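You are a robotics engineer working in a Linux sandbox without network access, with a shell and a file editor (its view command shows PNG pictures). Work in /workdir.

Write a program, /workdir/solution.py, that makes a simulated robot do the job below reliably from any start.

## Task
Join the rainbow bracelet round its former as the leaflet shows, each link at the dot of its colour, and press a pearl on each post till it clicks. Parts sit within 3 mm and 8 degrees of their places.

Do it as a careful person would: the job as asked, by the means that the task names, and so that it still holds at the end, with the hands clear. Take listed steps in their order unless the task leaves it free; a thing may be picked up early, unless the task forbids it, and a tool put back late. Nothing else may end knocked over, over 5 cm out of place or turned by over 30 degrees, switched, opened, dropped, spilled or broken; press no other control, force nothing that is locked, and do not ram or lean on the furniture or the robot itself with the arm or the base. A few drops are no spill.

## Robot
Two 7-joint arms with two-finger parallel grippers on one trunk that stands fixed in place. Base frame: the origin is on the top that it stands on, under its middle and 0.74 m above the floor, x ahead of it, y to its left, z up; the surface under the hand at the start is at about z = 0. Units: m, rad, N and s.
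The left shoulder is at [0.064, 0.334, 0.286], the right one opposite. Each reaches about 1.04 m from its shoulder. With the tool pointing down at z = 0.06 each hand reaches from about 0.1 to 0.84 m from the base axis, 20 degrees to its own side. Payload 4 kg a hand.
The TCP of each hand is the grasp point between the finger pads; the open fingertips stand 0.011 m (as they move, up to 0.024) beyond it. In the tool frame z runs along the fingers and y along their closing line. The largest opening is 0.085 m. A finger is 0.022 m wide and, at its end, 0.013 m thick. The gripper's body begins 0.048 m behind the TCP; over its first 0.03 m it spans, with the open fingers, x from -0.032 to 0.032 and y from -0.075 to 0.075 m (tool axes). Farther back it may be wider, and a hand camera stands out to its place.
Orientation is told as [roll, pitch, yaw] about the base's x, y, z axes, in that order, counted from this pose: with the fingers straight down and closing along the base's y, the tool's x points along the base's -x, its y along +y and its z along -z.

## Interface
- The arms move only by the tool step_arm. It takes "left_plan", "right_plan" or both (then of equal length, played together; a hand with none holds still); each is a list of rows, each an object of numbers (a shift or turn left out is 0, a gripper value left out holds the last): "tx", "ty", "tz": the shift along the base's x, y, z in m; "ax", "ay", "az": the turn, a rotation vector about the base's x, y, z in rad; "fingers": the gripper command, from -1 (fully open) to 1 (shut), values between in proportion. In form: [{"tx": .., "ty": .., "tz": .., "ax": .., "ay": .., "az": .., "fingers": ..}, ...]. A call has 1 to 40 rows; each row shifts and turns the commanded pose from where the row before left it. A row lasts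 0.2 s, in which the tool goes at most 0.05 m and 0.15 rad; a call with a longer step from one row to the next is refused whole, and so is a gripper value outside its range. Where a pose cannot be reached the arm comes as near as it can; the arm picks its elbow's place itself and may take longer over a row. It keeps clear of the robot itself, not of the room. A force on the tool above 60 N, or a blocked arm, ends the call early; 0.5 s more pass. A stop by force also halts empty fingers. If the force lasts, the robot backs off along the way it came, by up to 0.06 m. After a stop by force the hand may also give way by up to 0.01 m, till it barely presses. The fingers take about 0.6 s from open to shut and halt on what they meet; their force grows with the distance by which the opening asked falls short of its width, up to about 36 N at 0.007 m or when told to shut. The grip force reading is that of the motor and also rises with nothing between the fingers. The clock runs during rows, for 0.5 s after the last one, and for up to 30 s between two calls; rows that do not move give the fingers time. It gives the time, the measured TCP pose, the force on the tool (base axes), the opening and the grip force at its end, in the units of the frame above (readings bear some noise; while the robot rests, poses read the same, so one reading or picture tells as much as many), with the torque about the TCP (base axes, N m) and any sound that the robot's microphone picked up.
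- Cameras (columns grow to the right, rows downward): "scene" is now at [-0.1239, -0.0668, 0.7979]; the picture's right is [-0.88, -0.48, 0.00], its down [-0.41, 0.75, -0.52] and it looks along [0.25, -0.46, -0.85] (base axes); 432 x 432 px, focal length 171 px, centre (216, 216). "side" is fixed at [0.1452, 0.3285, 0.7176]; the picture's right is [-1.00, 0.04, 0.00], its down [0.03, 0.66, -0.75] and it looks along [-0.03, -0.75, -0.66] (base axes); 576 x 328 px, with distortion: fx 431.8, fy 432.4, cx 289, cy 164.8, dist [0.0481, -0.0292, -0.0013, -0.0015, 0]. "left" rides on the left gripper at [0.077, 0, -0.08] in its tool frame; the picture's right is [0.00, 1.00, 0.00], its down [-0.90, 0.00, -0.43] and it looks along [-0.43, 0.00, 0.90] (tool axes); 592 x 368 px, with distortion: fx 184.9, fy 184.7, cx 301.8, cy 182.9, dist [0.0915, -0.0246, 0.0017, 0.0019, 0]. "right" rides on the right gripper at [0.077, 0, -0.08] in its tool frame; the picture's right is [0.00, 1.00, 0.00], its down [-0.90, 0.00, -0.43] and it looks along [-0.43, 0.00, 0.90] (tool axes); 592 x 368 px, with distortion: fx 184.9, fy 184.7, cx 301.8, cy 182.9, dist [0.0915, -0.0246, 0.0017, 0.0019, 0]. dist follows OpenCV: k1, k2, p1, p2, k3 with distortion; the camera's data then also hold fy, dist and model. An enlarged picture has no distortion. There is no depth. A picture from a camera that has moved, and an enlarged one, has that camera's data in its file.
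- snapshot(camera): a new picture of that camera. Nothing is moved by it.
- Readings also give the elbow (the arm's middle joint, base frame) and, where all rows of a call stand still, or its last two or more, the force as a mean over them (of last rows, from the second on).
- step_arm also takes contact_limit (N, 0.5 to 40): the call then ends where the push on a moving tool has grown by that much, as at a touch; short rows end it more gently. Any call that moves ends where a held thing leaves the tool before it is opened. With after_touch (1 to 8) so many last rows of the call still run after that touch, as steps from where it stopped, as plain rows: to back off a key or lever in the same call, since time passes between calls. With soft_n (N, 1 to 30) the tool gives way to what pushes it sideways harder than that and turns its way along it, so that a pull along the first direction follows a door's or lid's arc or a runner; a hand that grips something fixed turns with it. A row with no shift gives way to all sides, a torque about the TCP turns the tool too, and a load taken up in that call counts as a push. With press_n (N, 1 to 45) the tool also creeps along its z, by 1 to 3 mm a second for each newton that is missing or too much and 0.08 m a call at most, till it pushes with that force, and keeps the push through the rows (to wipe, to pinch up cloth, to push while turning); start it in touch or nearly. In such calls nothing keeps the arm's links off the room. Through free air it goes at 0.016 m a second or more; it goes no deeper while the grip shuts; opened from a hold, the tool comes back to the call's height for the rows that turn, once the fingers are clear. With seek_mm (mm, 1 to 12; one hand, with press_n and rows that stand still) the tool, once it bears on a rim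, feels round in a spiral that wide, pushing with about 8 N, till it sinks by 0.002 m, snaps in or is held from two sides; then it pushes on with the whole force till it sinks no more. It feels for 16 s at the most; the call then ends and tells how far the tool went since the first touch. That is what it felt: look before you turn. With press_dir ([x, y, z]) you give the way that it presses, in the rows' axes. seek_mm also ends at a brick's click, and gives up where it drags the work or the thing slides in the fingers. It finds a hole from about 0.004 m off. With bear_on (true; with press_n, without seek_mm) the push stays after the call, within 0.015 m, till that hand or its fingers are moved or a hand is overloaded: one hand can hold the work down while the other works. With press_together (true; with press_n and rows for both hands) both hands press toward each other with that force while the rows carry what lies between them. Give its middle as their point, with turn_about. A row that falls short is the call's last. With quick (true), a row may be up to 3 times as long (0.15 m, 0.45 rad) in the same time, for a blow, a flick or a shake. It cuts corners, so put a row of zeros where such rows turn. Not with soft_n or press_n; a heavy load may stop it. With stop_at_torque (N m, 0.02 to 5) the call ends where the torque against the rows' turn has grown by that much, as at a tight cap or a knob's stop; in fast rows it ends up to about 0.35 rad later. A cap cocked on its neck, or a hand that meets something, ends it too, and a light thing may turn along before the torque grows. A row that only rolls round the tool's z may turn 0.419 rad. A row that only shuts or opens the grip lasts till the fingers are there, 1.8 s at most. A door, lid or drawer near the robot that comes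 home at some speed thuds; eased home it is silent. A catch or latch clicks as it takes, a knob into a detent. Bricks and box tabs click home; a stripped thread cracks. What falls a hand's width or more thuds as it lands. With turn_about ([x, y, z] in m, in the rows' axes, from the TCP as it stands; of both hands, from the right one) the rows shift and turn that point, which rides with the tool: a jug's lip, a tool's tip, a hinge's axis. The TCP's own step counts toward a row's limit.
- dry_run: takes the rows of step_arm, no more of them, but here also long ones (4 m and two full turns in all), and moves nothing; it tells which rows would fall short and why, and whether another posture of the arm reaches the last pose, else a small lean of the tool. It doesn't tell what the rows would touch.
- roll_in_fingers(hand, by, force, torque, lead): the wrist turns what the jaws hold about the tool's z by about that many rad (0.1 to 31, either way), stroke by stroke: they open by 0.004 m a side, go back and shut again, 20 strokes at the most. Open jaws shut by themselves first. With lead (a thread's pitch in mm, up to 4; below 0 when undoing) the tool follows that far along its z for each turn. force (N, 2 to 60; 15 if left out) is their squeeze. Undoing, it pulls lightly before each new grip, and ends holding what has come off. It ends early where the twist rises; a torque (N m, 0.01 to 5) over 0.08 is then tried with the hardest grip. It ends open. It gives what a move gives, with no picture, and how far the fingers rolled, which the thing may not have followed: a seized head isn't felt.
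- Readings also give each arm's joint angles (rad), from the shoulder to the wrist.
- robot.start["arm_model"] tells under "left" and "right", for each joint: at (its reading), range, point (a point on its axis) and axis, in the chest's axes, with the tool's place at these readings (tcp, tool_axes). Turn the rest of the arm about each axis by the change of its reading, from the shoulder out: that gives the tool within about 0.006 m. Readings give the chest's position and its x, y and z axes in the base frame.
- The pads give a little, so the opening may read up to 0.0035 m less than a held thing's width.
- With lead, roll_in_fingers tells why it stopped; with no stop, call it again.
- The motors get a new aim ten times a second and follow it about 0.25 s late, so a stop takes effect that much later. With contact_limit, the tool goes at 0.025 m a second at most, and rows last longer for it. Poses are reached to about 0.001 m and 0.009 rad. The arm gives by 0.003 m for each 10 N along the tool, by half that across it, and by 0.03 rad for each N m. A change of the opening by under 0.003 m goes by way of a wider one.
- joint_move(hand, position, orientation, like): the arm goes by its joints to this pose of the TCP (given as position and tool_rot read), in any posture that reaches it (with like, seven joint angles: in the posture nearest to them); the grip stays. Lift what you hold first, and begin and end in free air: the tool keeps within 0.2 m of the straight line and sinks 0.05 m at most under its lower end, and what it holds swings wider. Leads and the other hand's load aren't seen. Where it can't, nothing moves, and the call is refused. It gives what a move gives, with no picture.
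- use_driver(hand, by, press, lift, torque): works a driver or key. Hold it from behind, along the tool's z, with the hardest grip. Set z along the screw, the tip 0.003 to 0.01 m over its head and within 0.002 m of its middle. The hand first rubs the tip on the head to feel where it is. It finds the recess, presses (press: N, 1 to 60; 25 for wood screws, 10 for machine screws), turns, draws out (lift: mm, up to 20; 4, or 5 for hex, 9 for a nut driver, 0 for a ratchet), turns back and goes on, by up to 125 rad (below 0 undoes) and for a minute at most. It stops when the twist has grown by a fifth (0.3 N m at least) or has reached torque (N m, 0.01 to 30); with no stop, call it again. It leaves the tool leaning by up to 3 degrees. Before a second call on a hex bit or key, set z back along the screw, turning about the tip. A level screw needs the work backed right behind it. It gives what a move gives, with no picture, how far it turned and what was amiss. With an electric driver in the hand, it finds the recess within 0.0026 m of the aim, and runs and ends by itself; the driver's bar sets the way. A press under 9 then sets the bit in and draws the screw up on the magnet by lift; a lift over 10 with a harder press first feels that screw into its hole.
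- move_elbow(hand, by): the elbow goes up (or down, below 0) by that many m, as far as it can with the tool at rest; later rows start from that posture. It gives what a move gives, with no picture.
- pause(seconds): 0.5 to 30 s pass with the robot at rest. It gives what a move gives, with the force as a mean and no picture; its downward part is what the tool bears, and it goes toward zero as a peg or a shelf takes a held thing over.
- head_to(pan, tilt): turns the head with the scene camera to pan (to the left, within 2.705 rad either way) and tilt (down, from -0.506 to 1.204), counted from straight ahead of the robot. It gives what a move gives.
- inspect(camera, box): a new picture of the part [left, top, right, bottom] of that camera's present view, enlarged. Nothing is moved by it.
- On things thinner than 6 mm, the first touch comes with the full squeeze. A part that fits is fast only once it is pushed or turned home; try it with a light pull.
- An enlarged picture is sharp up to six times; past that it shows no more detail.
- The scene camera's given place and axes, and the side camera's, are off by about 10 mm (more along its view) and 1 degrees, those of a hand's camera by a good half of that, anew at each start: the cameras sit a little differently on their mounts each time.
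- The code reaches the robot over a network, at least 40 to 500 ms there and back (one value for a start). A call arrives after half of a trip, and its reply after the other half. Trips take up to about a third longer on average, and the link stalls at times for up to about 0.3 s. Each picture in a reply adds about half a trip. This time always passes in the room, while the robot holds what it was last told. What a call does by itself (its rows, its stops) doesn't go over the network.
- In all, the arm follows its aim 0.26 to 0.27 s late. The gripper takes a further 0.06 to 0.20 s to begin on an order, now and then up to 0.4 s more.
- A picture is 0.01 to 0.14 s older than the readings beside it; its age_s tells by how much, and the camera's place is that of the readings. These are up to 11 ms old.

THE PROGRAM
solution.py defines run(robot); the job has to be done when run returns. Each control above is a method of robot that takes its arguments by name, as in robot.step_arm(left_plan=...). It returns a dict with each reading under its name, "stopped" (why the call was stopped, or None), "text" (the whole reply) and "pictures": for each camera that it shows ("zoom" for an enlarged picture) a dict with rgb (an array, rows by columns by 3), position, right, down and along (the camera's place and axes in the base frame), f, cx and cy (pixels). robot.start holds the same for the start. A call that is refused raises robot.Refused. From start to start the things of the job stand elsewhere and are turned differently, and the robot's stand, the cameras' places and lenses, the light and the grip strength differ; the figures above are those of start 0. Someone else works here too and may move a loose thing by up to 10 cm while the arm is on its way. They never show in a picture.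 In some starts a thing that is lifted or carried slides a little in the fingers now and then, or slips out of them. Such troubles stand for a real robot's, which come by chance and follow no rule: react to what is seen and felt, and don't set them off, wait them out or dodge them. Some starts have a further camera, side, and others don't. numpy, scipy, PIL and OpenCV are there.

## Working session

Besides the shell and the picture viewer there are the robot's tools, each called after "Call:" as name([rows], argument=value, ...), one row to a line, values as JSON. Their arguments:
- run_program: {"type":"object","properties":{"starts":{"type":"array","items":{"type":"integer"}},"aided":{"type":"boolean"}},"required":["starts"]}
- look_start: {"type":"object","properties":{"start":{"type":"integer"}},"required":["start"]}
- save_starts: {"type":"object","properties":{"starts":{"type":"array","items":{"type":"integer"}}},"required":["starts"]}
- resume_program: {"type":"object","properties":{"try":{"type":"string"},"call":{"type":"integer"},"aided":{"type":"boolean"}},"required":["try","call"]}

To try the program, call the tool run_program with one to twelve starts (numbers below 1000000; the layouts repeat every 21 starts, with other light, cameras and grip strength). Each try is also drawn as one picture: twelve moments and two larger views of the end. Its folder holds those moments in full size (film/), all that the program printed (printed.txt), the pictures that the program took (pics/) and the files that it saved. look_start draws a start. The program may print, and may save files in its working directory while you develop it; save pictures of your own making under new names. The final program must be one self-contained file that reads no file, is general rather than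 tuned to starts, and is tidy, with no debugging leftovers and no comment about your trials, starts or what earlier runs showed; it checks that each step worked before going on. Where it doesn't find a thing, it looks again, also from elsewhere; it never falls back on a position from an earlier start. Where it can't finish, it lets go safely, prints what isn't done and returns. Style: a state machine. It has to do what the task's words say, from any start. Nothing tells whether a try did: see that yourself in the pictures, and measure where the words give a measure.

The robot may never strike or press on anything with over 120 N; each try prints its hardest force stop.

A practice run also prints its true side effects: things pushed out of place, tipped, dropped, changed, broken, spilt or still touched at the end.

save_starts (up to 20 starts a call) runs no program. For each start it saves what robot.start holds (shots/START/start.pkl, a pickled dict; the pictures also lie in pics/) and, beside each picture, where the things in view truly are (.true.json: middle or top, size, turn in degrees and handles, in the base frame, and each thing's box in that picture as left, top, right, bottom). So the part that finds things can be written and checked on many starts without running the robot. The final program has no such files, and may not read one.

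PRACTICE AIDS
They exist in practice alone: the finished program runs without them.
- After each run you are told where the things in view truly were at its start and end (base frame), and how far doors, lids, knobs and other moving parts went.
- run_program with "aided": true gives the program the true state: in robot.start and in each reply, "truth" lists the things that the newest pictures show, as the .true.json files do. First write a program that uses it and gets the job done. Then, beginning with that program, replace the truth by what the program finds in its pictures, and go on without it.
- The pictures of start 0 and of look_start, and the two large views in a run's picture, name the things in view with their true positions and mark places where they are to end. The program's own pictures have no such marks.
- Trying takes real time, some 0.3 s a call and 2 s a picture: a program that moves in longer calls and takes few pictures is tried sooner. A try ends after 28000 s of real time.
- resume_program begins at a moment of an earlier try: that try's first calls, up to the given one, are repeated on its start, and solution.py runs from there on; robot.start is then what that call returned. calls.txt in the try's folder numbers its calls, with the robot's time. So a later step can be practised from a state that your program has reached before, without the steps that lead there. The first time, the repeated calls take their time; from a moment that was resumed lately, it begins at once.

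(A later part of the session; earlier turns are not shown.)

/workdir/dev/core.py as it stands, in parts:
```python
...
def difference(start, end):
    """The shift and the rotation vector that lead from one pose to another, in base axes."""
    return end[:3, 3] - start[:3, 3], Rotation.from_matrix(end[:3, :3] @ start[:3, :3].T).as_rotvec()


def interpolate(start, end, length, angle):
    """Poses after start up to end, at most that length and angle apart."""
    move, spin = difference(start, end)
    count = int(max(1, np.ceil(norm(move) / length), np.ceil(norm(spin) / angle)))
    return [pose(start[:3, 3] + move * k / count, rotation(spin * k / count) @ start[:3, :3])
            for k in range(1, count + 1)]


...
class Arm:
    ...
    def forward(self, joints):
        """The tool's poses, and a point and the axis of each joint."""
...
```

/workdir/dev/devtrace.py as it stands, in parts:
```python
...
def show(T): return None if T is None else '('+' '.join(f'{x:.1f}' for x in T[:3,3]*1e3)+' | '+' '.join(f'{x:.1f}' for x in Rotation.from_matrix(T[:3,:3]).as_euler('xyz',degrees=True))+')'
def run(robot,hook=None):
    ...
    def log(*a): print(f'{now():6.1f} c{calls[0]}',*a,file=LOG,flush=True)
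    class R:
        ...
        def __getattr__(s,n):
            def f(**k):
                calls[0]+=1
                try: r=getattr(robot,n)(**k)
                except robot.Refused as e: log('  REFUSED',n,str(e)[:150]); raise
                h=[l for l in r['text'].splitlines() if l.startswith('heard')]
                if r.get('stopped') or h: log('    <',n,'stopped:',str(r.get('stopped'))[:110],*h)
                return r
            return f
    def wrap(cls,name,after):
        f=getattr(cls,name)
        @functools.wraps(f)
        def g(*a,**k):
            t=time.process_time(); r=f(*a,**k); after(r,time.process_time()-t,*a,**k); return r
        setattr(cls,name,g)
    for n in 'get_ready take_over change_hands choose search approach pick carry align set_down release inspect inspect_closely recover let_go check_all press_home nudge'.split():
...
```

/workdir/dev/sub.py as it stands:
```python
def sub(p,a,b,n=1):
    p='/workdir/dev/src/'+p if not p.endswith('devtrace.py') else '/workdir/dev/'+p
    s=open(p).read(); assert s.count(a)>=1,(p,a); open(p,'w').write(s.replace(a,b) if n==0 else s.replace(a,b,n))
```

```bash
cd /workdir && grep -v -E "identify|CARRY|PICK|SET_DOWN|RELEASE|ALIGN|INSPECT |APPROACH" runs/020_start23/log.txt | cut -c1-200 | head -150
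```

```text
   0.0 c0 GET_READY l 
   9.1 c5 TAKE_OVER l 
  15.0 c11   leaflet (330.1 -82.1 0.0 | 0.0 0.0 32.3) 1.4s
  61.4 c30   calibrated [ 0.1  3.  -1.1 -5.3 -0.4  4.8] (155.9 -268.1 12.5 | 0.0 0.0 44.8) 0.14
  61.4 c30   leaflet (332.0 -86.1 0.0 | 0.0 0.0 33.0) 2.1s
  61.4 c30 CHOOSE l 
  61.4 c30 SEARCH l blue link
  71.8 c46 CHOOSE l blue link
  71.8 c46   plan right seat w14 lean 40 drop 0 cost 2.75 1.7s
  71.8 c46 CHANGE_HANDS l blue link
  94.1 c52 TAKE_OVER r blue link
 152.8 c77   calibrated [ 2.2  1.5  8.2 -0.5 -4.7 -2. ] (155.2 -268.1 12.6 | 0.0 0.0 45.1) 0.19
 152.8 c77 CHOOSE r blue link
 152.8 c77   plan right seat w14 lean 40 drop 0 cost 2.68 1.1s
 162.6 c82   again (298.4 -372.6 -0.1 | -0.0 -0.2 55.5) was (299.4 -373.0 0.2 | 0.1 0.0 55.4) v26 [0.85]
 166.0 c83   feel 4.0 reached True off [-0.1 -0.1  0.6] [ 0.2 -0.  -0.2] F [-0.7 -0.2  0.1] open 25.9
 167.4 c84   gripped 13.3
 177.6 c89   in fingers moved [0.3 0.4 0.3] [-0.5 -0.2  0.6] open 13.3 v27 [0.75]
 177.6 c90     < step_arm stopped: stopped in row 21 (right hand): the force on the tool changed by as much as was asked; the commanded pose now 
 182.8 c90   feel 4.0 reached False off [-0.2 -0.2  3.7] [-0.2 -0.  -0.3] F [-0.1  0.1  1.1] open 13.3
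 187.5 c94   ring re 0.6/-0.3 bl 0.1/-0.2 [28] 0.67 0.74 0.3s
 187.5 c94 CHOOSE r blue link
 187.5 c94   plan right STAGE (255.9 -88.1 0.2 | 0.0 0.0 30.0) w41 lean -20 drop 0 cost 4.44 6.9s
 208.3 c99   again (12.0 -136.1 -0.0 | -0.0 -0.4 43.6) was (11.5 -136.5 0.1 | -0.0 -0.0 43.5) v29 [0.84]
 211.3 c100   feel 4.0 reached True off [-0.   0.1  0.1] [ 0.1 -0.   0. ] F [ 0.3 -0.4  0.1] open 53.2
 213.1 c101   gripped 40.7
 221.9 c106   in fingers moved [-0.1 -0.3  0.7] [ 0.2  0.1 -0. ] open 40.7 v30 [0.83]
 221.9 c107     < step_arm stopped: stopped in row 23 (right hand): the force on the tool changed by as much as was asked; the commanded pose now 
 227.4 c107   feel 4.0 reached False off [-0.4  0.5  4. ] [-0.2 -0.2  0.2] F [ 0.1 -0.7  0.6] open 40.7
 230.8 c109 CHOOSE r yellow link
 230.8 c109   plan right seat w14 lean 50 drop 0 cost 2.48 0.9s
 245.6 c115   again (255.7 -88.8 -0.1 | 0.2 -0.2 30.2) was (255.9 -88.1 0.2 | 0.0 0.0 30.0) v31 [0.73]
 249.0 c116   feel 4.0 reached True off [ 0.1 -0.3  0.5] [-0.1 -0.3  0.1] F [-0.4  0.2 -0.8] open 26.4
 250.6 c117   gripped 13.0
 259.8 c122   in fingers moved [ 0.  -1.   0.3] [ 0.5 -1.1 -1.7] open 13.0 v32 [0.49 0.76 0.79 0.31 0.77 0.36 0.48 0.77]
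 259.8 c123     < step_arm stopped: stopped in row 21 (right hand): the force on the tool changed by as much as was asked; the commanded pose now 
 267.5 c123   feel 4.0 reached False off [-0.7 -0.4  4.2] [-0.1  0.3  0.1] F [-3.1 -2.2  0.4] open 13.0
 272.2 c127   ring re 1.0/-0.3 bl 0.9/-0.1 ye 0.4/-0.1 [33] 0.75 0.65 0.74 0.4s
 272.2 c127 CHOOSE r yellow link
 272.2 c127   plan right seat w48 lean 50 drop 12 cost 1.59 1.3s
 280.2 c132   again (218.5 -390.5 0.2 | 0.1 -0.2 15.5) was (220.2 -390.3 0.2 | -0.0 -0.3 15.6) v34 [0.92]
 283.5 c133   feel 4.0 reached True off [ 0.2 -0.2  0.5] [-0.1 -0.1  0.2] F [-0.4 -0.1  0.2] open 60.1
 285.1 c134   gripped 47.7
 292.7 c139   in fingers moved [ 0.  -0.3 -0.4] [ 0.6  1.1 -0.1] open 47.7 v35 [0.88]
 292.7 c140   ring re 1.1/-0.4 ye 0.5/-0.3 bl 1.1/-0.2 [33, 36] 0.77 0.77 0.64 0.8s
 297.8 c141   feel 4.0 reached True off [-0.1 -0.2 -0.3] [ 0.1 -0.1  0. ] F [-0.1  0.2  0.7] open 47.7
 302.3 c145   ring re 1.0/-0.3 bl 0.9/-0.1 ye 0.6/-0.2 or 0.8/-0.1 [37] 0.80 0.66 0.80 0.86 0.5s
 302.3 c145 CHOOSE r orange link
 302.3 c145   plan left STAGE (275.9 -308.1 0.2 | 0.0 0.0 -90.0) w14 lean -20 drop 0 cost 3.17 6.1s
 302.3 c145 CHANGE_HANDS r green link
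 317.3 c148 TAKE_OVER l green link
 317.3 c148 CHOOSE l green link
 317.3 c148   plan left STAGE (275.9 -308.1 0.2 | 0.0 0.0 -60.0) w14 lean -30 drop 0 cost 2.19 6.5s
 346.4 c158   again (43.7 -91.5 0.1 | 0.0 0.1 -135.4) was (44.4 -91.4 0.1 | 0.2 -0.0 -135.3) v38 [0.89]
 349.8 c159   feel 4.0 reached True off [ 0.2 -0.3 -0.1] [-0.1 -0.  -0. ] F [ 0.7  0.1 -0.1] open 26.7
 351.4 c160   gripped 14.5
 360.4 c165   in fingers moved [0.4 0.3 0. ] [-0.8  1.1  0.3] open 14.5 v39 [0.86]
 360.4 c166     < step_arm stopped: stopped in row 23 (left hand): the force on the tool changed by as much as was asked; the commanded pose now l
 366.0 c166   feel 4.0 reached False off [0.4 0.1 4.1] [ 0.   0.2 -0.1] F [-0.4  0.2  0.6] open 14.5
 369.8 c168 CHOOSE l green link
 369.8 c168   plan left seat w48 lean -40 drop 12 cost 1.73 1.1s
 380.8 c173   again (276.5 -308.2 -0.0 | -0.1 0.3 -60.1) was (275.9 -308.1 0.2 | 0.0 0.0 -60.0) v40 [0.90]
 384.6 c174   feel 4.0 reached True off [-0.4  0.4 -0.2] [0.  0.  0.1] F [ 0.2  0.4 -0.3] open 60.1
 386.2 c175   gripped 48.0
 398.5 c180   in fingers moved [0.2 0.  0.6] [-0.3 -0.1 -0.2] open 48.0 v41 [0.87]
 398.5 c181   ring re? 1.0/-0.3 ye 1.0/-0.1 bl 0.3/-0.2 [42] 0.00 0.74 0.76 0.4s
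 403.3 c182   feel 4.0 reached True off [ 0.4 -0.2  0.5] [ 0.1 -0.1  0.1] F [-0.3 -0.3 -0.2] open 48.0
 407.6 c186   ring re? 1.0/-0.3 bl 0.5/-0.3 ye 0.6/-0.3 or 0.5/0.4 gr 0.5/-0.2 [43] 0.00 0.76 0.80 0.83 0.87 0.5s
 407.6 c186 CHOOSE l green link
 407.6 c186   plan right seat w14 lean 50 drop 0 cost 1.47 2.6s
 407.6 c186 CHANGE_HANDS l purple link
 433.6 c193 TAKE_OVER r purple link
 433.6 c193 CHOOSE r purple link
 433.6 c193   plan right seat w14 lean 50 drop 0 cost 1.48 1.5s
 445.7 c200   again (414.2 -410.0 -0.2 | 0.4 -0.3 49.9) was (416.0 -411.0 0.2 | 0.2 -0.2 49.7) v44 [0.84]
 449.1 c201   feel 4.0 reached True off [ 0.5 -0.6  0.2] [ 0.1 -0.   0.1] F [ 0.3 -0.6 -1.1] open 27.1
 450.5 c202   gripped 14.5
 459.7 c207   in fingers moved [-0.3  0.3 -0.2] [-1.   1.9 -0.8] open 14.5 v45 [0.85]
 459.7 c208   ring re 0.9/-0.4 ye 1.0/-0.3 bl 0.5/-0.2 [46] 0.79 0.66 0.63 0.5s
 462.7 c211   in fingers moved [-0.1  0.1  0.2] [-0.2  0.  -0.5] open 14.5 v47 [0.87]
 462.7 c212   ring re 0.6/-0.2 ye 1.4/-0.5 bl 0.5/-0.2 [48] 0.79 0.68 0.63 0.5s
 467.4 c213   feel 4.0 reached True off [0.5 0.9 0.1] [-0.1 -0.1 -0.1] F [-1.2 -0.2  0.1] open 14.5
 472.4 c217   ring re 0.4/-0.1 bl 0.4/0.1 ye 1.6/-0.6 or 1.1/-0.5 gr 1.2/-0.2 pu 0.5/-0.0 [49] 0.81 0.60 0.74 0.88 0.60 0.74 0.7s
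 472.4 c217 CHOOSE r purple link
 472.4 c217   plan right seat w13 lean 50 drop 0 cost 1.90 5.7s
 486.8 c222   again (192.0 -142.9 5.1 | 0.0 -0.0 0.3) was (191.8 -143.2 5.2 | 0.1 -0.0 0.3) v50 [0.92]
 490.2 c223   feel 4.0 reached True off [-0.6  0.1  0.6] [-0.1  0.1 -0.1] F [0.  0.  0.7] open 25.7
 491.8 c224   gripped 12.8
 499.7 c229   in fingers moved [ 0.5 -0.4  1. ] [ 0.1  0.4 -0. ] open 12.8 v51 [0.89]
 499.7 c230   ring re 0.5/-0.1 ye 0.5/-0.2 bl 0.5/0.1 [49, 52] 0.75 0.65 0.62 0.8s
 499.7 c231     < step_arm stopped: stopped in row 13 (right hand): the force on the tool changed by as much as was asked; the commanded pose now 
 504.1 c231   feel 4.0 reached False off [ 0.3 -0.7  5.2] [-0. -0.  0.] F [-0.3  0.3  1.4] open 12.8
 504.1 c232     < step_arm stopped: stopped in row 5 (right hand): the force on the tool changed by as much as was asked; the commanded pose now l heard: snap
 505.6 c232   feel 14.0 reached False off [-0.1  0.3  9.8] [-0.2  0.2 -0. ] F [-0.3  0.3  1. ] open 12.8
 510.0 c236   ring re 0.7/0.0 bl 0.9/0.2 ye 1.0/-0.1 or 1.1/-0.2 gr 1.5/-0.1 pu 1.4/-0.1 pe 0.8/0.2 [53] 0.72 0.60 0.60 0.79 0.52 0.74 0.82 1.1s
 510.0 c236 CHOOSE r pearl 5
 510.0 c236   plan right seat w13 lean 50 drop 0 cost 1.58 8.6s
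 524.8 c240   again (231.9 -173.3 5.3 | 0.1 0.1 0.3) was (231.9 -173.2 5.2 | 0.1 -0.0 0.3) v54 [0.93]
 528.7 c241   feel 4.0 reached True off [-0.3  0.   0.4] [-0.   0.1 -0. ] F [-0.4 -0.5 -0.1] open 24.8
 530.3 c242   gripped 13.2
 538.9 c247   in fingers moved [ 0.2 -0.3  0.5] [-0.  0.  0.] open 13.2 v55 [0.83]
 538.9 c248   ring re 0.6/0.2 ye 0.4/0.2 bl 0.7/0.2 [53, 56] 0.69 0.66 0.57 0.8s
 538.9 c249     < step_arm stopped: stopped in row 13 (right hand): the force on the tool changed by as much as was asked; the commanded pose now 
 543.3 c249   feel 4.0 reached False off [-0.1  0.1  5.3] [-0.  -0.1  0. ] F [0.6 0.4 1.1] open 13.2
 543.3 c250     < step_arm stopped: stopped in row 5 (right hand): the force on the tool changed by as much as was asked; the commanded pose now l heard: snap
 544.9 c250   feel 14.0 reached False off [-0.3  0.2  9.8] [-0.   0.4  0. ] F [ 0.5 -0.8  0.3] open 13.2
 549.2 c254   ring re 0.8/-0.2 bl 1.5/0.5 ye 0.2/-0.1 or 0.4/0.1 gr 1.3/0.3 pu 1.4/-0.2 pe 0.7/-0.1 pe 0.5/-0.1 [57] 0.71 0.56 0.77 0.83 0.61 0.79 0.57 0.87 1.2s
 549.2 c254 CHOOSE r pearl 4
 549.2 c254   plan right seat w13 lean 40 drop 0 cost 1.53 8.5s
 566.6 c259   again (152.0 -113.4 5.2 | -0.0 0.0 0.3) was (151.9 -113.1 5.2 | 0.1 0.0 0.3) v58 [0.89]
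 569.8 c260   feel 4.0 reached True off [-0.1  0.1 -0.9] [ 0.1  0.2 -0.1] F [ 0.  -0.3  0.3] open 24.9
 571.5 c261   gripped 12.8
 579.4 c266   in fingers moved [ 0.3 -0.1  0.6] [ 0.1  0.  -0.1] open 12.8 v59 [0.87]
 579.4 c267   ring re 0.6/-0.0 ye 0.3/-0.0 bl 0.8/-0.1 [57, 60] 0.72 0.68 0.59 1.1s
 579.4 c268     < step_arm stopped: stopped in row 13 (right hand): the force on the tool changed by as much as was asked; the commanded pose now 
 584.3 c268   feel 4.0 reached False off [0.2 0.  4.7] [-0.3 -0.1  0.1] F [0.4 0.3 0.5] open 12.8
 584.3 c269     < step_arm stopped: stopped in row 5 (right hand): the force on the tool changed by as much as was asked; the commanded pose now l heard: snap
 585.9 c269   feel 14.0 reached False off [-0.1  0.5 10. ] [ 0.1  0.1 -0.1] F [0.5 0.3 1.5] open 12.8
 590.2 c273   ring re 0.8/-0.2 bl 1.0/-0.2 ye 0.5/-0.0 or 0.8/-0.4 gr 1.3/-0.4 pu 1.7/-0.3 pe 1.2/-0.3 pe 0.9/-0.2 pe 0.4/-0.0 [61] 0.77 0.58 0.64 0.81 0.53 0.72 0.85 0.73 0.91 0.9s
 590.2 c273 CHOOSE r pearl 6
 590.2 c273   plan right seat w13 lean 50 drop 0 cost 1.32 9.1s
 608.1 c278   again (271.8 -203.5 5.2 | 0.1 -0.0 0.3) was (272.0 -203.2 5.2 | 0.0 -0.1 0.3) v62 [0.93]
 611.7 c279   feel 4.0 reached True off [-0.6 -0.   0.8] [ 0.  -0.1 -0.1] F [0.5 0.3 0.4] open 24.9
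 613.1 c280   gripped 13.1
 621.2 c285   in fingers moved [ 0.6 -0.2  0.7] [ 0.3 -0.2 -0.3] open 13.1 v63 [0.80]
 621.2 c286   ring re 0.6/0.1 ye 0.4/0.0 bl 0.8/0.1 [61, 64] 0.74 0.66 0.61 1.0s
 621.2 c287     < step_arm stopped: stopped in row 13 (right hand): the force on the tool changed by as much as was asked; the commanded pose now 
 625.9 c287   feel 4.0 reached False off [-0.4 -0.1  5.1] [-0.2  0.1 -0.1] F [ 0.8 -0.4  1.6] open 13.1
 625.9 c288     < step_arm stopped: stopped in row 5 (right hand): the force on the tool changed by as much as was asked; the commanded pose now l heard: snap
 627.5 c288   feel 14.0 reached False off [-0.3  0.  10. ] [ 0.1  0.2 -0. ] F [ 0.2  0.2 -0.1] open 13.1
 631.6 c292   ring re 0.8/-0.1 bl 0.6/0.2 ye 0.4/0.0 or 0.5/0.1 gr 1.2/-0.3 pu 1.0/-0.2 pe 0.7/-0.1 pe 0.5/-0.2 pe 0.7/-0.1 pe 0.6/-0.0 [65] 0.73 0.64 0.93 0.84 0.69 0.81 0.72 0.96 0.74 0.90 1.1s
 631.6 c292 CHOOSE r pearl 3
 631.6 c292   plan right seat w13 lean 50 drop 0 cost 1.13 9.9s
 650.0 c297   again (311.9 -233.3 5.4 | 0.1 -0.0 0.3) was (312.0 -233.3 5.2 | 0.0 -0.1 0.3) v66 [0.94]
 653.5 c298   feel 4.0 reached True off [-0.  -0.8 -1.2] [-0.1 -0.   0.2] F [ 0.  -0.3 -0.7] open 25.1
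 654.9 c299   gripped 12.8
 663.9 c304   in fingers moved [-1.  -0.3 -0.5] [ 0.1  0.3 -0. ] open 12.8 v67 [0.75]
 663.9 c305   ring re 0.5/0.2 ye 0.7/0.2 bl 0.5/0.4 [65, 68] 0.76 0.83 0.62 1.0s
 663.9 c306     < step_arm stopped: stopped in row 13 (right hand): the force on the tool changed by as much as was asked; the commanded pose now 
 668.6 c306   feel 4.0 reached False off [-0.4  0.   5.1] [-0.2  0.1 -0. ] F [0.8 0.3 2.2] open 12.8
 668.6 c307     < step_arm stopped: stopped in row 4 (right hand): the force on the tool changed by as much as was asked; the commanded pose now l heard: snap
 670.0 c307   feel 14.0 reached False off [0.4 0.  9.9] [ 0.  -0.1  0.1] F [0.5 0.  1.2] open 12.8
 674.4 c311   ring re 0.4/-0.0 bl 0.6/0.4 ye 0.9/0.1 or 1.0/-0.3 gr 1.7/-0.3 pu 1.0/-0.3 pe 0.9/-0.2 pe 0.7/-0.2 pe 1.1/-0.1 pe 0.1/-0.1 pe 0.4/0.0 [69] 0.81 0.59 0.76 0.88 0.59 0.71 0.79 0.70 0.86 0.
 674.4 c311 CHOOSE r pearl 1
 674.4 c311   plan right seat w13 lean 40 drop 0 cost 1.50 7.3s
 690.3 c316   again (111.8 -83.3 5.2 | -0.0 0.1 0.3) was (111.8 -83.1 5.2 | 0.0 0.0 0.3) v70 [0.93]
 693.5 c317   feel 4.0 reached True off [-0.5 -0.1 -0.2] [ 0.   0.  -0.1] F [-1.1 -0.4 -0.3] open 25.2
 695.1 c318   gripped 12.5
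 703.1 c323   in fingers moved [-0.1 -0.4  0.2] [ 0.2 -0.2 -0.1] open 12.5 v71 [0.75]
 703.1 c324   ring re 0.4/0.0 ye 1.4/0.4 bl 0.6/0.2 [69, 72] 0.79 0.69 0.60 1.5s
```

View /workdir/runs/020_start23/film.png

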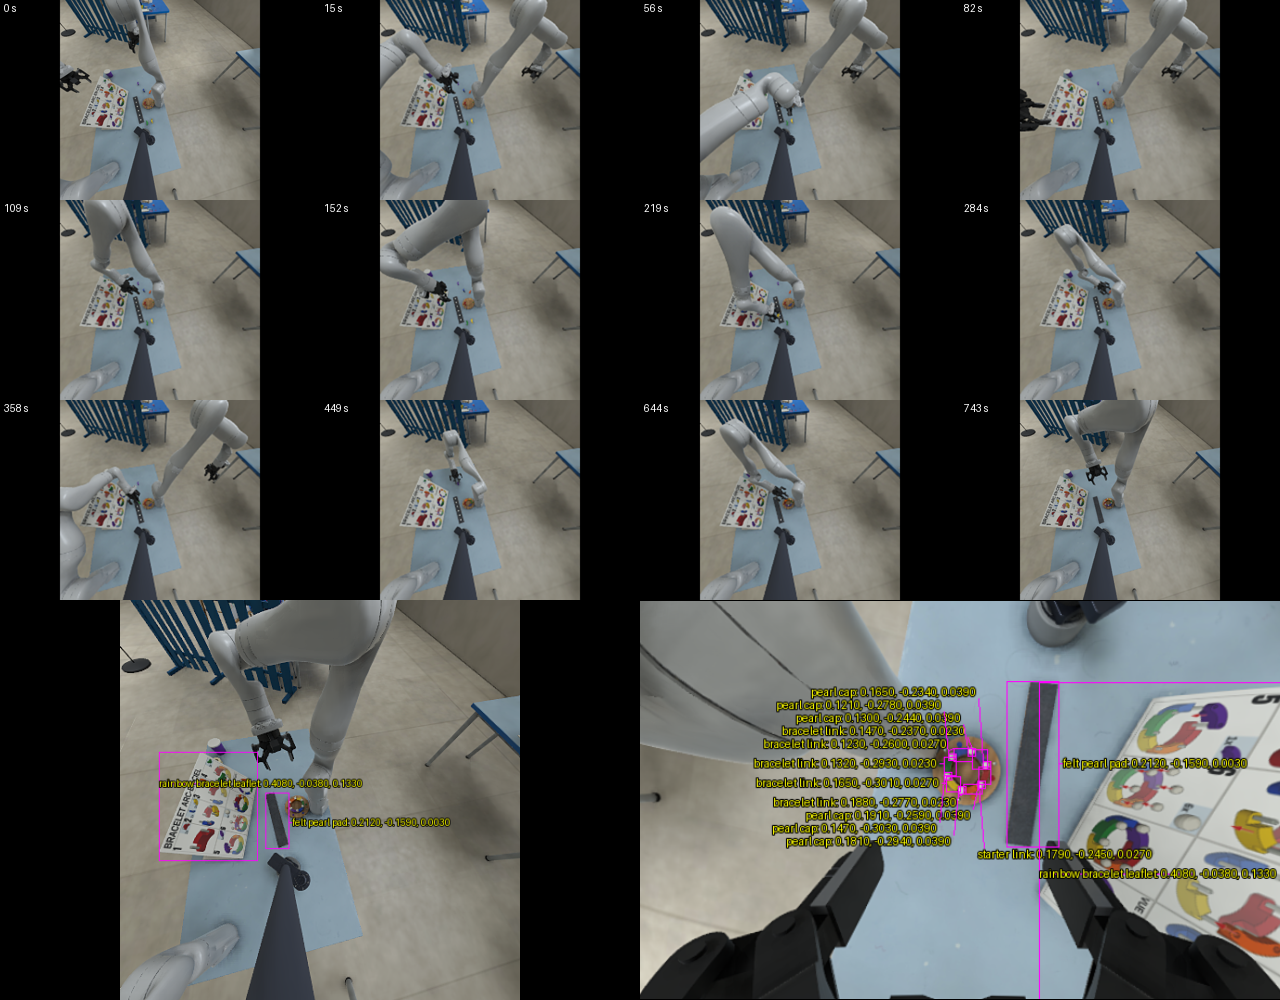

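```bash
cd /workdir && for s in 24 29; do echo == $s; grep -E "plan|REFUSED|!!|RECOVER|SEARCH|LET_GO|CLOSELY|CHANGE|END|in fingers" runs/020_start$s/log.txt | cut -c1-130; done; sed -n 80,90p runs/020_start33/calls.txt | cut -c1-400; ls runs/020_start33; du -sh runs/020_start33
```

```text
== 24
  53.9 c27 SEARCH l blue link
  66.2 c43   plan right seat w14 lean 50 drop 0 cost 2.48 2.0s
  66.2 c43 CHANGE_HANDS l blue link
 142.8 c70   plan right seat w14 lean 50 drop 0 cost 2.40 1.1s
 171.9 c82   in fingers moved [-0.2  0.8  0.3] [ 0.  -2.1  1.2] open 13.2 v27 [0.70 0.70 0.71 0.36 0.73 0.36 0.52 0.71]
 185.8 c87   plan left seat w14 lean 10 drop 0 cost 2.24 1.4s
 185.8 c87 CHANGE_HANDS r yellow link
 203.2 c92   plan left seat w14 lean 10 drop 0 cost 2.23 0.8s
 249.0 c109   in fingers moved [ 0.3 -0.8 -0.5] [-0.1  3.3 -0.3] open 13.2 v30 [0.79]
 260.5 c114   plan left seat w14 lean -10 drop 0 cost 1.07 1.0s
 287.5 c126   in fingers moved [-0.3 -0.1  0.2] [ 0.2 -0.4 -0.8] open 14.4 v33 [0.84]
 300.3 c132   plan left STAGE (255.3 -328.3 0.7 | 0.0 0.0 -150.0) w48 lean -0 drop 0 cost 1.71 7.6s
 332.2 c144   in fingers moved [-0.4 -0.3  0.7] [ 0.3 -0.7  0.1] open 48.1 v37 [0.82]
 343.7 c147   plan left seat w48 lean -40 drop 12 cost 1.43 1.0s
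 365.8 c158   in fingers moved [ 0.1 -0.3  0.2] [-0.2  0.2 -0.6] open 48.0 v39 [0.85]
 376.6 c164   plan left seat w48 lean -40 drop 12 cost 1.32 1.1s
 405.4 c176   in fingers moved [-2.6 -0.1 -0.2] [ 2.1 -2.8 -2.6] open 48.1 v43 [0.44 0.84 0.33 0.82 0.42 0.30 0.83 0.84]
 419.0 c182   plan left seat w13 lean 20 drop 0 cost 1.63 3.3s
 453.6 c194   in fingers moved [ 0.3 -0.2  0.6] [0.  0.3 0. ] open 12.7 v47 [0.86]
 466.3 c201   plan left seat w13 lean 20 drop 0 cost 0.97 3.9s
 496.2 c213   in fingers moved [ 0.  -0.1  0.9] [ 0.1  0.2 -0. ] open 12.9 v51 [0.85]
 508.7 c220   plan left seat w13 lean 20 drop 0 cost 1.11 3.9s
 540.3 c232   in fingers moved [-0.3 -0.2  0.4] [0.  0.3 0. ] open 12.8 v55 [0.85]
 553.1 c239   plan left seat w13 lean 10 drop 0 cost 0.73 7.1s
 586.0 c251   in fingers moved [ 0.4 -0.2  0.3] [ 0.1 -0.2  0. ] open 13.0 v59 [0.76]
 599.9 c258   plan left seat w13 lean -0 drop 0 cost 1.00 6.1s
 632.2 c270   in fingers moved [-0.1 -0.4  0.5] [ 0.3 -0.4  0. ] open 13.0 v63 [0.84]
 645.1 c277   plan left seat w13 lean 10 drop 0 cost 1.08 7.9s
 679.8 c289   in fingers moved [-0.  -0.4 -0.1] [ 0.2 -0.4 -0. ] open 12.7 v67 [0.76]
 692.5 c296 INSPECT_CLOSELY l pearl 2
 724.5 c307 END
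== 29
  48.0 c28 SEARCH r blue link
  57.5 c43   plan right seat w41 lean -10 drop 0 cost 0.65 1.4s
  88.8 c55   in fingers moved [-0.7 -0.1 -0.3] [-0.4 -0.  -0.3] open 40.6 v20 [0.79]
  98.6 c60   plan right seat w41 lean -10 drop 0 cost 0.92 1.2s
 127.6 c73   in fingers moved [ 0.2 -0.1  1. ] [-0.1  0.1  0.2] open 40.9 v23 [0.86]
 137.2 c78   plan right seat w14 lean -10 drop 0 cost 0.75 1.3s
 161.2 c90   in fingers moved [0.2 0.2 0.3] [-1.2 -0.  -1. ] open 14.6 v26 [0.83]
 172.0 c96   plan right seat w14 lean -0 drop 0 cost 0.76 1.7s
 197.1 c108   in fingers moved [-0.5  0.1  0.2] [-0.4 -0.4 -0. ] open 13.6 v30 [0.75]
 207.7 c114   plan right seat w48 lean -10 drop 12 cost 1.02 1.4s
 234.8 c126   in fingers moved [-0.1 -0.1  0.4] [-0.5 -1.3  0.3] open 48.0 v34 [0.81]
 243.9 c132   plan right seat w13 lean -20 drop 0 cost 0.67 9.3s
 277.4 c143   in fingers moved [-0.5 -0.1 -0. ] [0.  0.2 0. ] open 13.4 v38 [0.85]
 287.7 c150   plan right seat w13 lean -20 drop 0 cost 0.63 8.7s
 312.5 c160   in fingers moved [0.1 0.  0.3] [ 0.1 -0.1  0. ] open 13.0 v42 [0.77]
 322.9 c167   plan right seat w13 lean -20 drop 0 cost 0.44 9.5s
 351.5 c179   in fingers moved [-0.7 -0.1 -0.1] [ 0.  -0.2  0. ] open 13.0 v46 [0.80]
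 361.9 c186   plan right seat w13 lean -20 drop 0 cost 0.54 7.9s
 390.7 c198   in fingers moved [-0.5 -0.2 -0.1] [ 0.1 -0.3  0. ] open 12.6 v50 [0.78]
 401.1 c205   plan right seat w13 lean -30 drop 0 cost 0.58 8.9s
 431.6 c217   in fingers moved [ 0.9 -0.2  1.1] [0.1 0.  0. ] open 13.4 v54 [0.85]
 442.3 c224   plan right seat w13 lean -20 drop 0 cost 0.62 11.2s
 474.1 c236   in fingers moved [-0.2 -0.1  0.3] [ 0.  -0.6  0. ] open 13.1 v58 [0.89]
 485.2 c243 INSPECT_CLOSELY r pearl 5
 503.2 c251 END
80 170.1 s joint_move
81 171.3 s pause
82 171.5 s inspect
83 175.2 s step_arm
84 176.9 s step_arm
85 179.4 s step_arm
86 181.8 s step_arm
87 183.0 s pause
88 184.1 s step_arm
89 187.6 s joint_move
90 188.9 s joint_move
calls.txt
data.pkl
film
film.png
log.txt
pics
printed.txt
solution.py
63M	runs/020_start33
```

```bash
cd /workdir/dev && python3 - <<'E'
from sub import sub
sub('devtrace.py',"""                except robot.Refused as e: log('  REFUSED',n,str(e)[:150]); raise
""","""                except robot.Refused as e:
                    log('  REFUSED',n,str(e)[:150])
                    if n=='joint_move':
                        h=[x for x in J[0].hands if x.side==k['hand']][0]; G=h.arm.forward(np.array([k['like']]))[0][0]
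                        log('     from',np.round(h.joints,3).tolist(),'to',np.round(k['like'],3).tolist(),'open',h.opening,show(h.pose),show(G))
                        S=[h.aim]+interpolate(h.aim,G,0.03,0.1); rows=[dict(zip(('tx','ty','tz','ax','ay','az'),np.concatenate(difference(a,b)).tolist())) for a,b in zip(S,S[1:])][:40]
                        try: log('     dry',len(rows),robot.dry_run(**{h.side+'_plan':rows})['text'][:700].replace('\\n',' / '))
                        except Exception as e2: log('dry failed',e2)
                    raise
""")
sub('devtrace.py',"""                if r.get('stopped') or h: log('    <',n,'stopped:',str(r.get('stopped'))[:110],*h)""","""                if h or (r.get('stopped') and 'as much as was asked' not in r['stopped']): log('    <',n,'stopped:',str(r.get('stopped'))[:160] if 'as much as' not in str(r.get('stopped')) else '',*h)""")
E
cat > /workdir/dev/brief.sh <<'E'
#!/bin/bash
# usage: brief.sh NNN  -> one block per start with the unusual log lines
for d in /workdir/runs/$1_start*; do echo "== $(basename $d) $(tail -1 $d/log.txt | cut -c1-16) hands:$(grep -c CHANGE_HANDS $d/log.txt) stage:$(grep -c 'plan .* STAGE' $d/log.txt) setdowns:$(grep -c SET_DOWN $d/log.txt) picks:$(grep -c PICK $d/log.txt) searches:$(grep -c SEARCH $d/log.txt) close:$(grep -c CLOSELY $d/log.txt) | $(tail -1 $d/printed.txt | cut -c1-80)"; grep -E "REFUSED|!!|LET_GO|Traceback|Error|no plan|none|again None|examine|stopped: [a-z]|heard: [^s]" $d/log.txt | cut -c1-${2:-170} | head -${3:-8}; done
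E
chmod +x /workdir/dev/brief.sh
```

```text
(no output)
```

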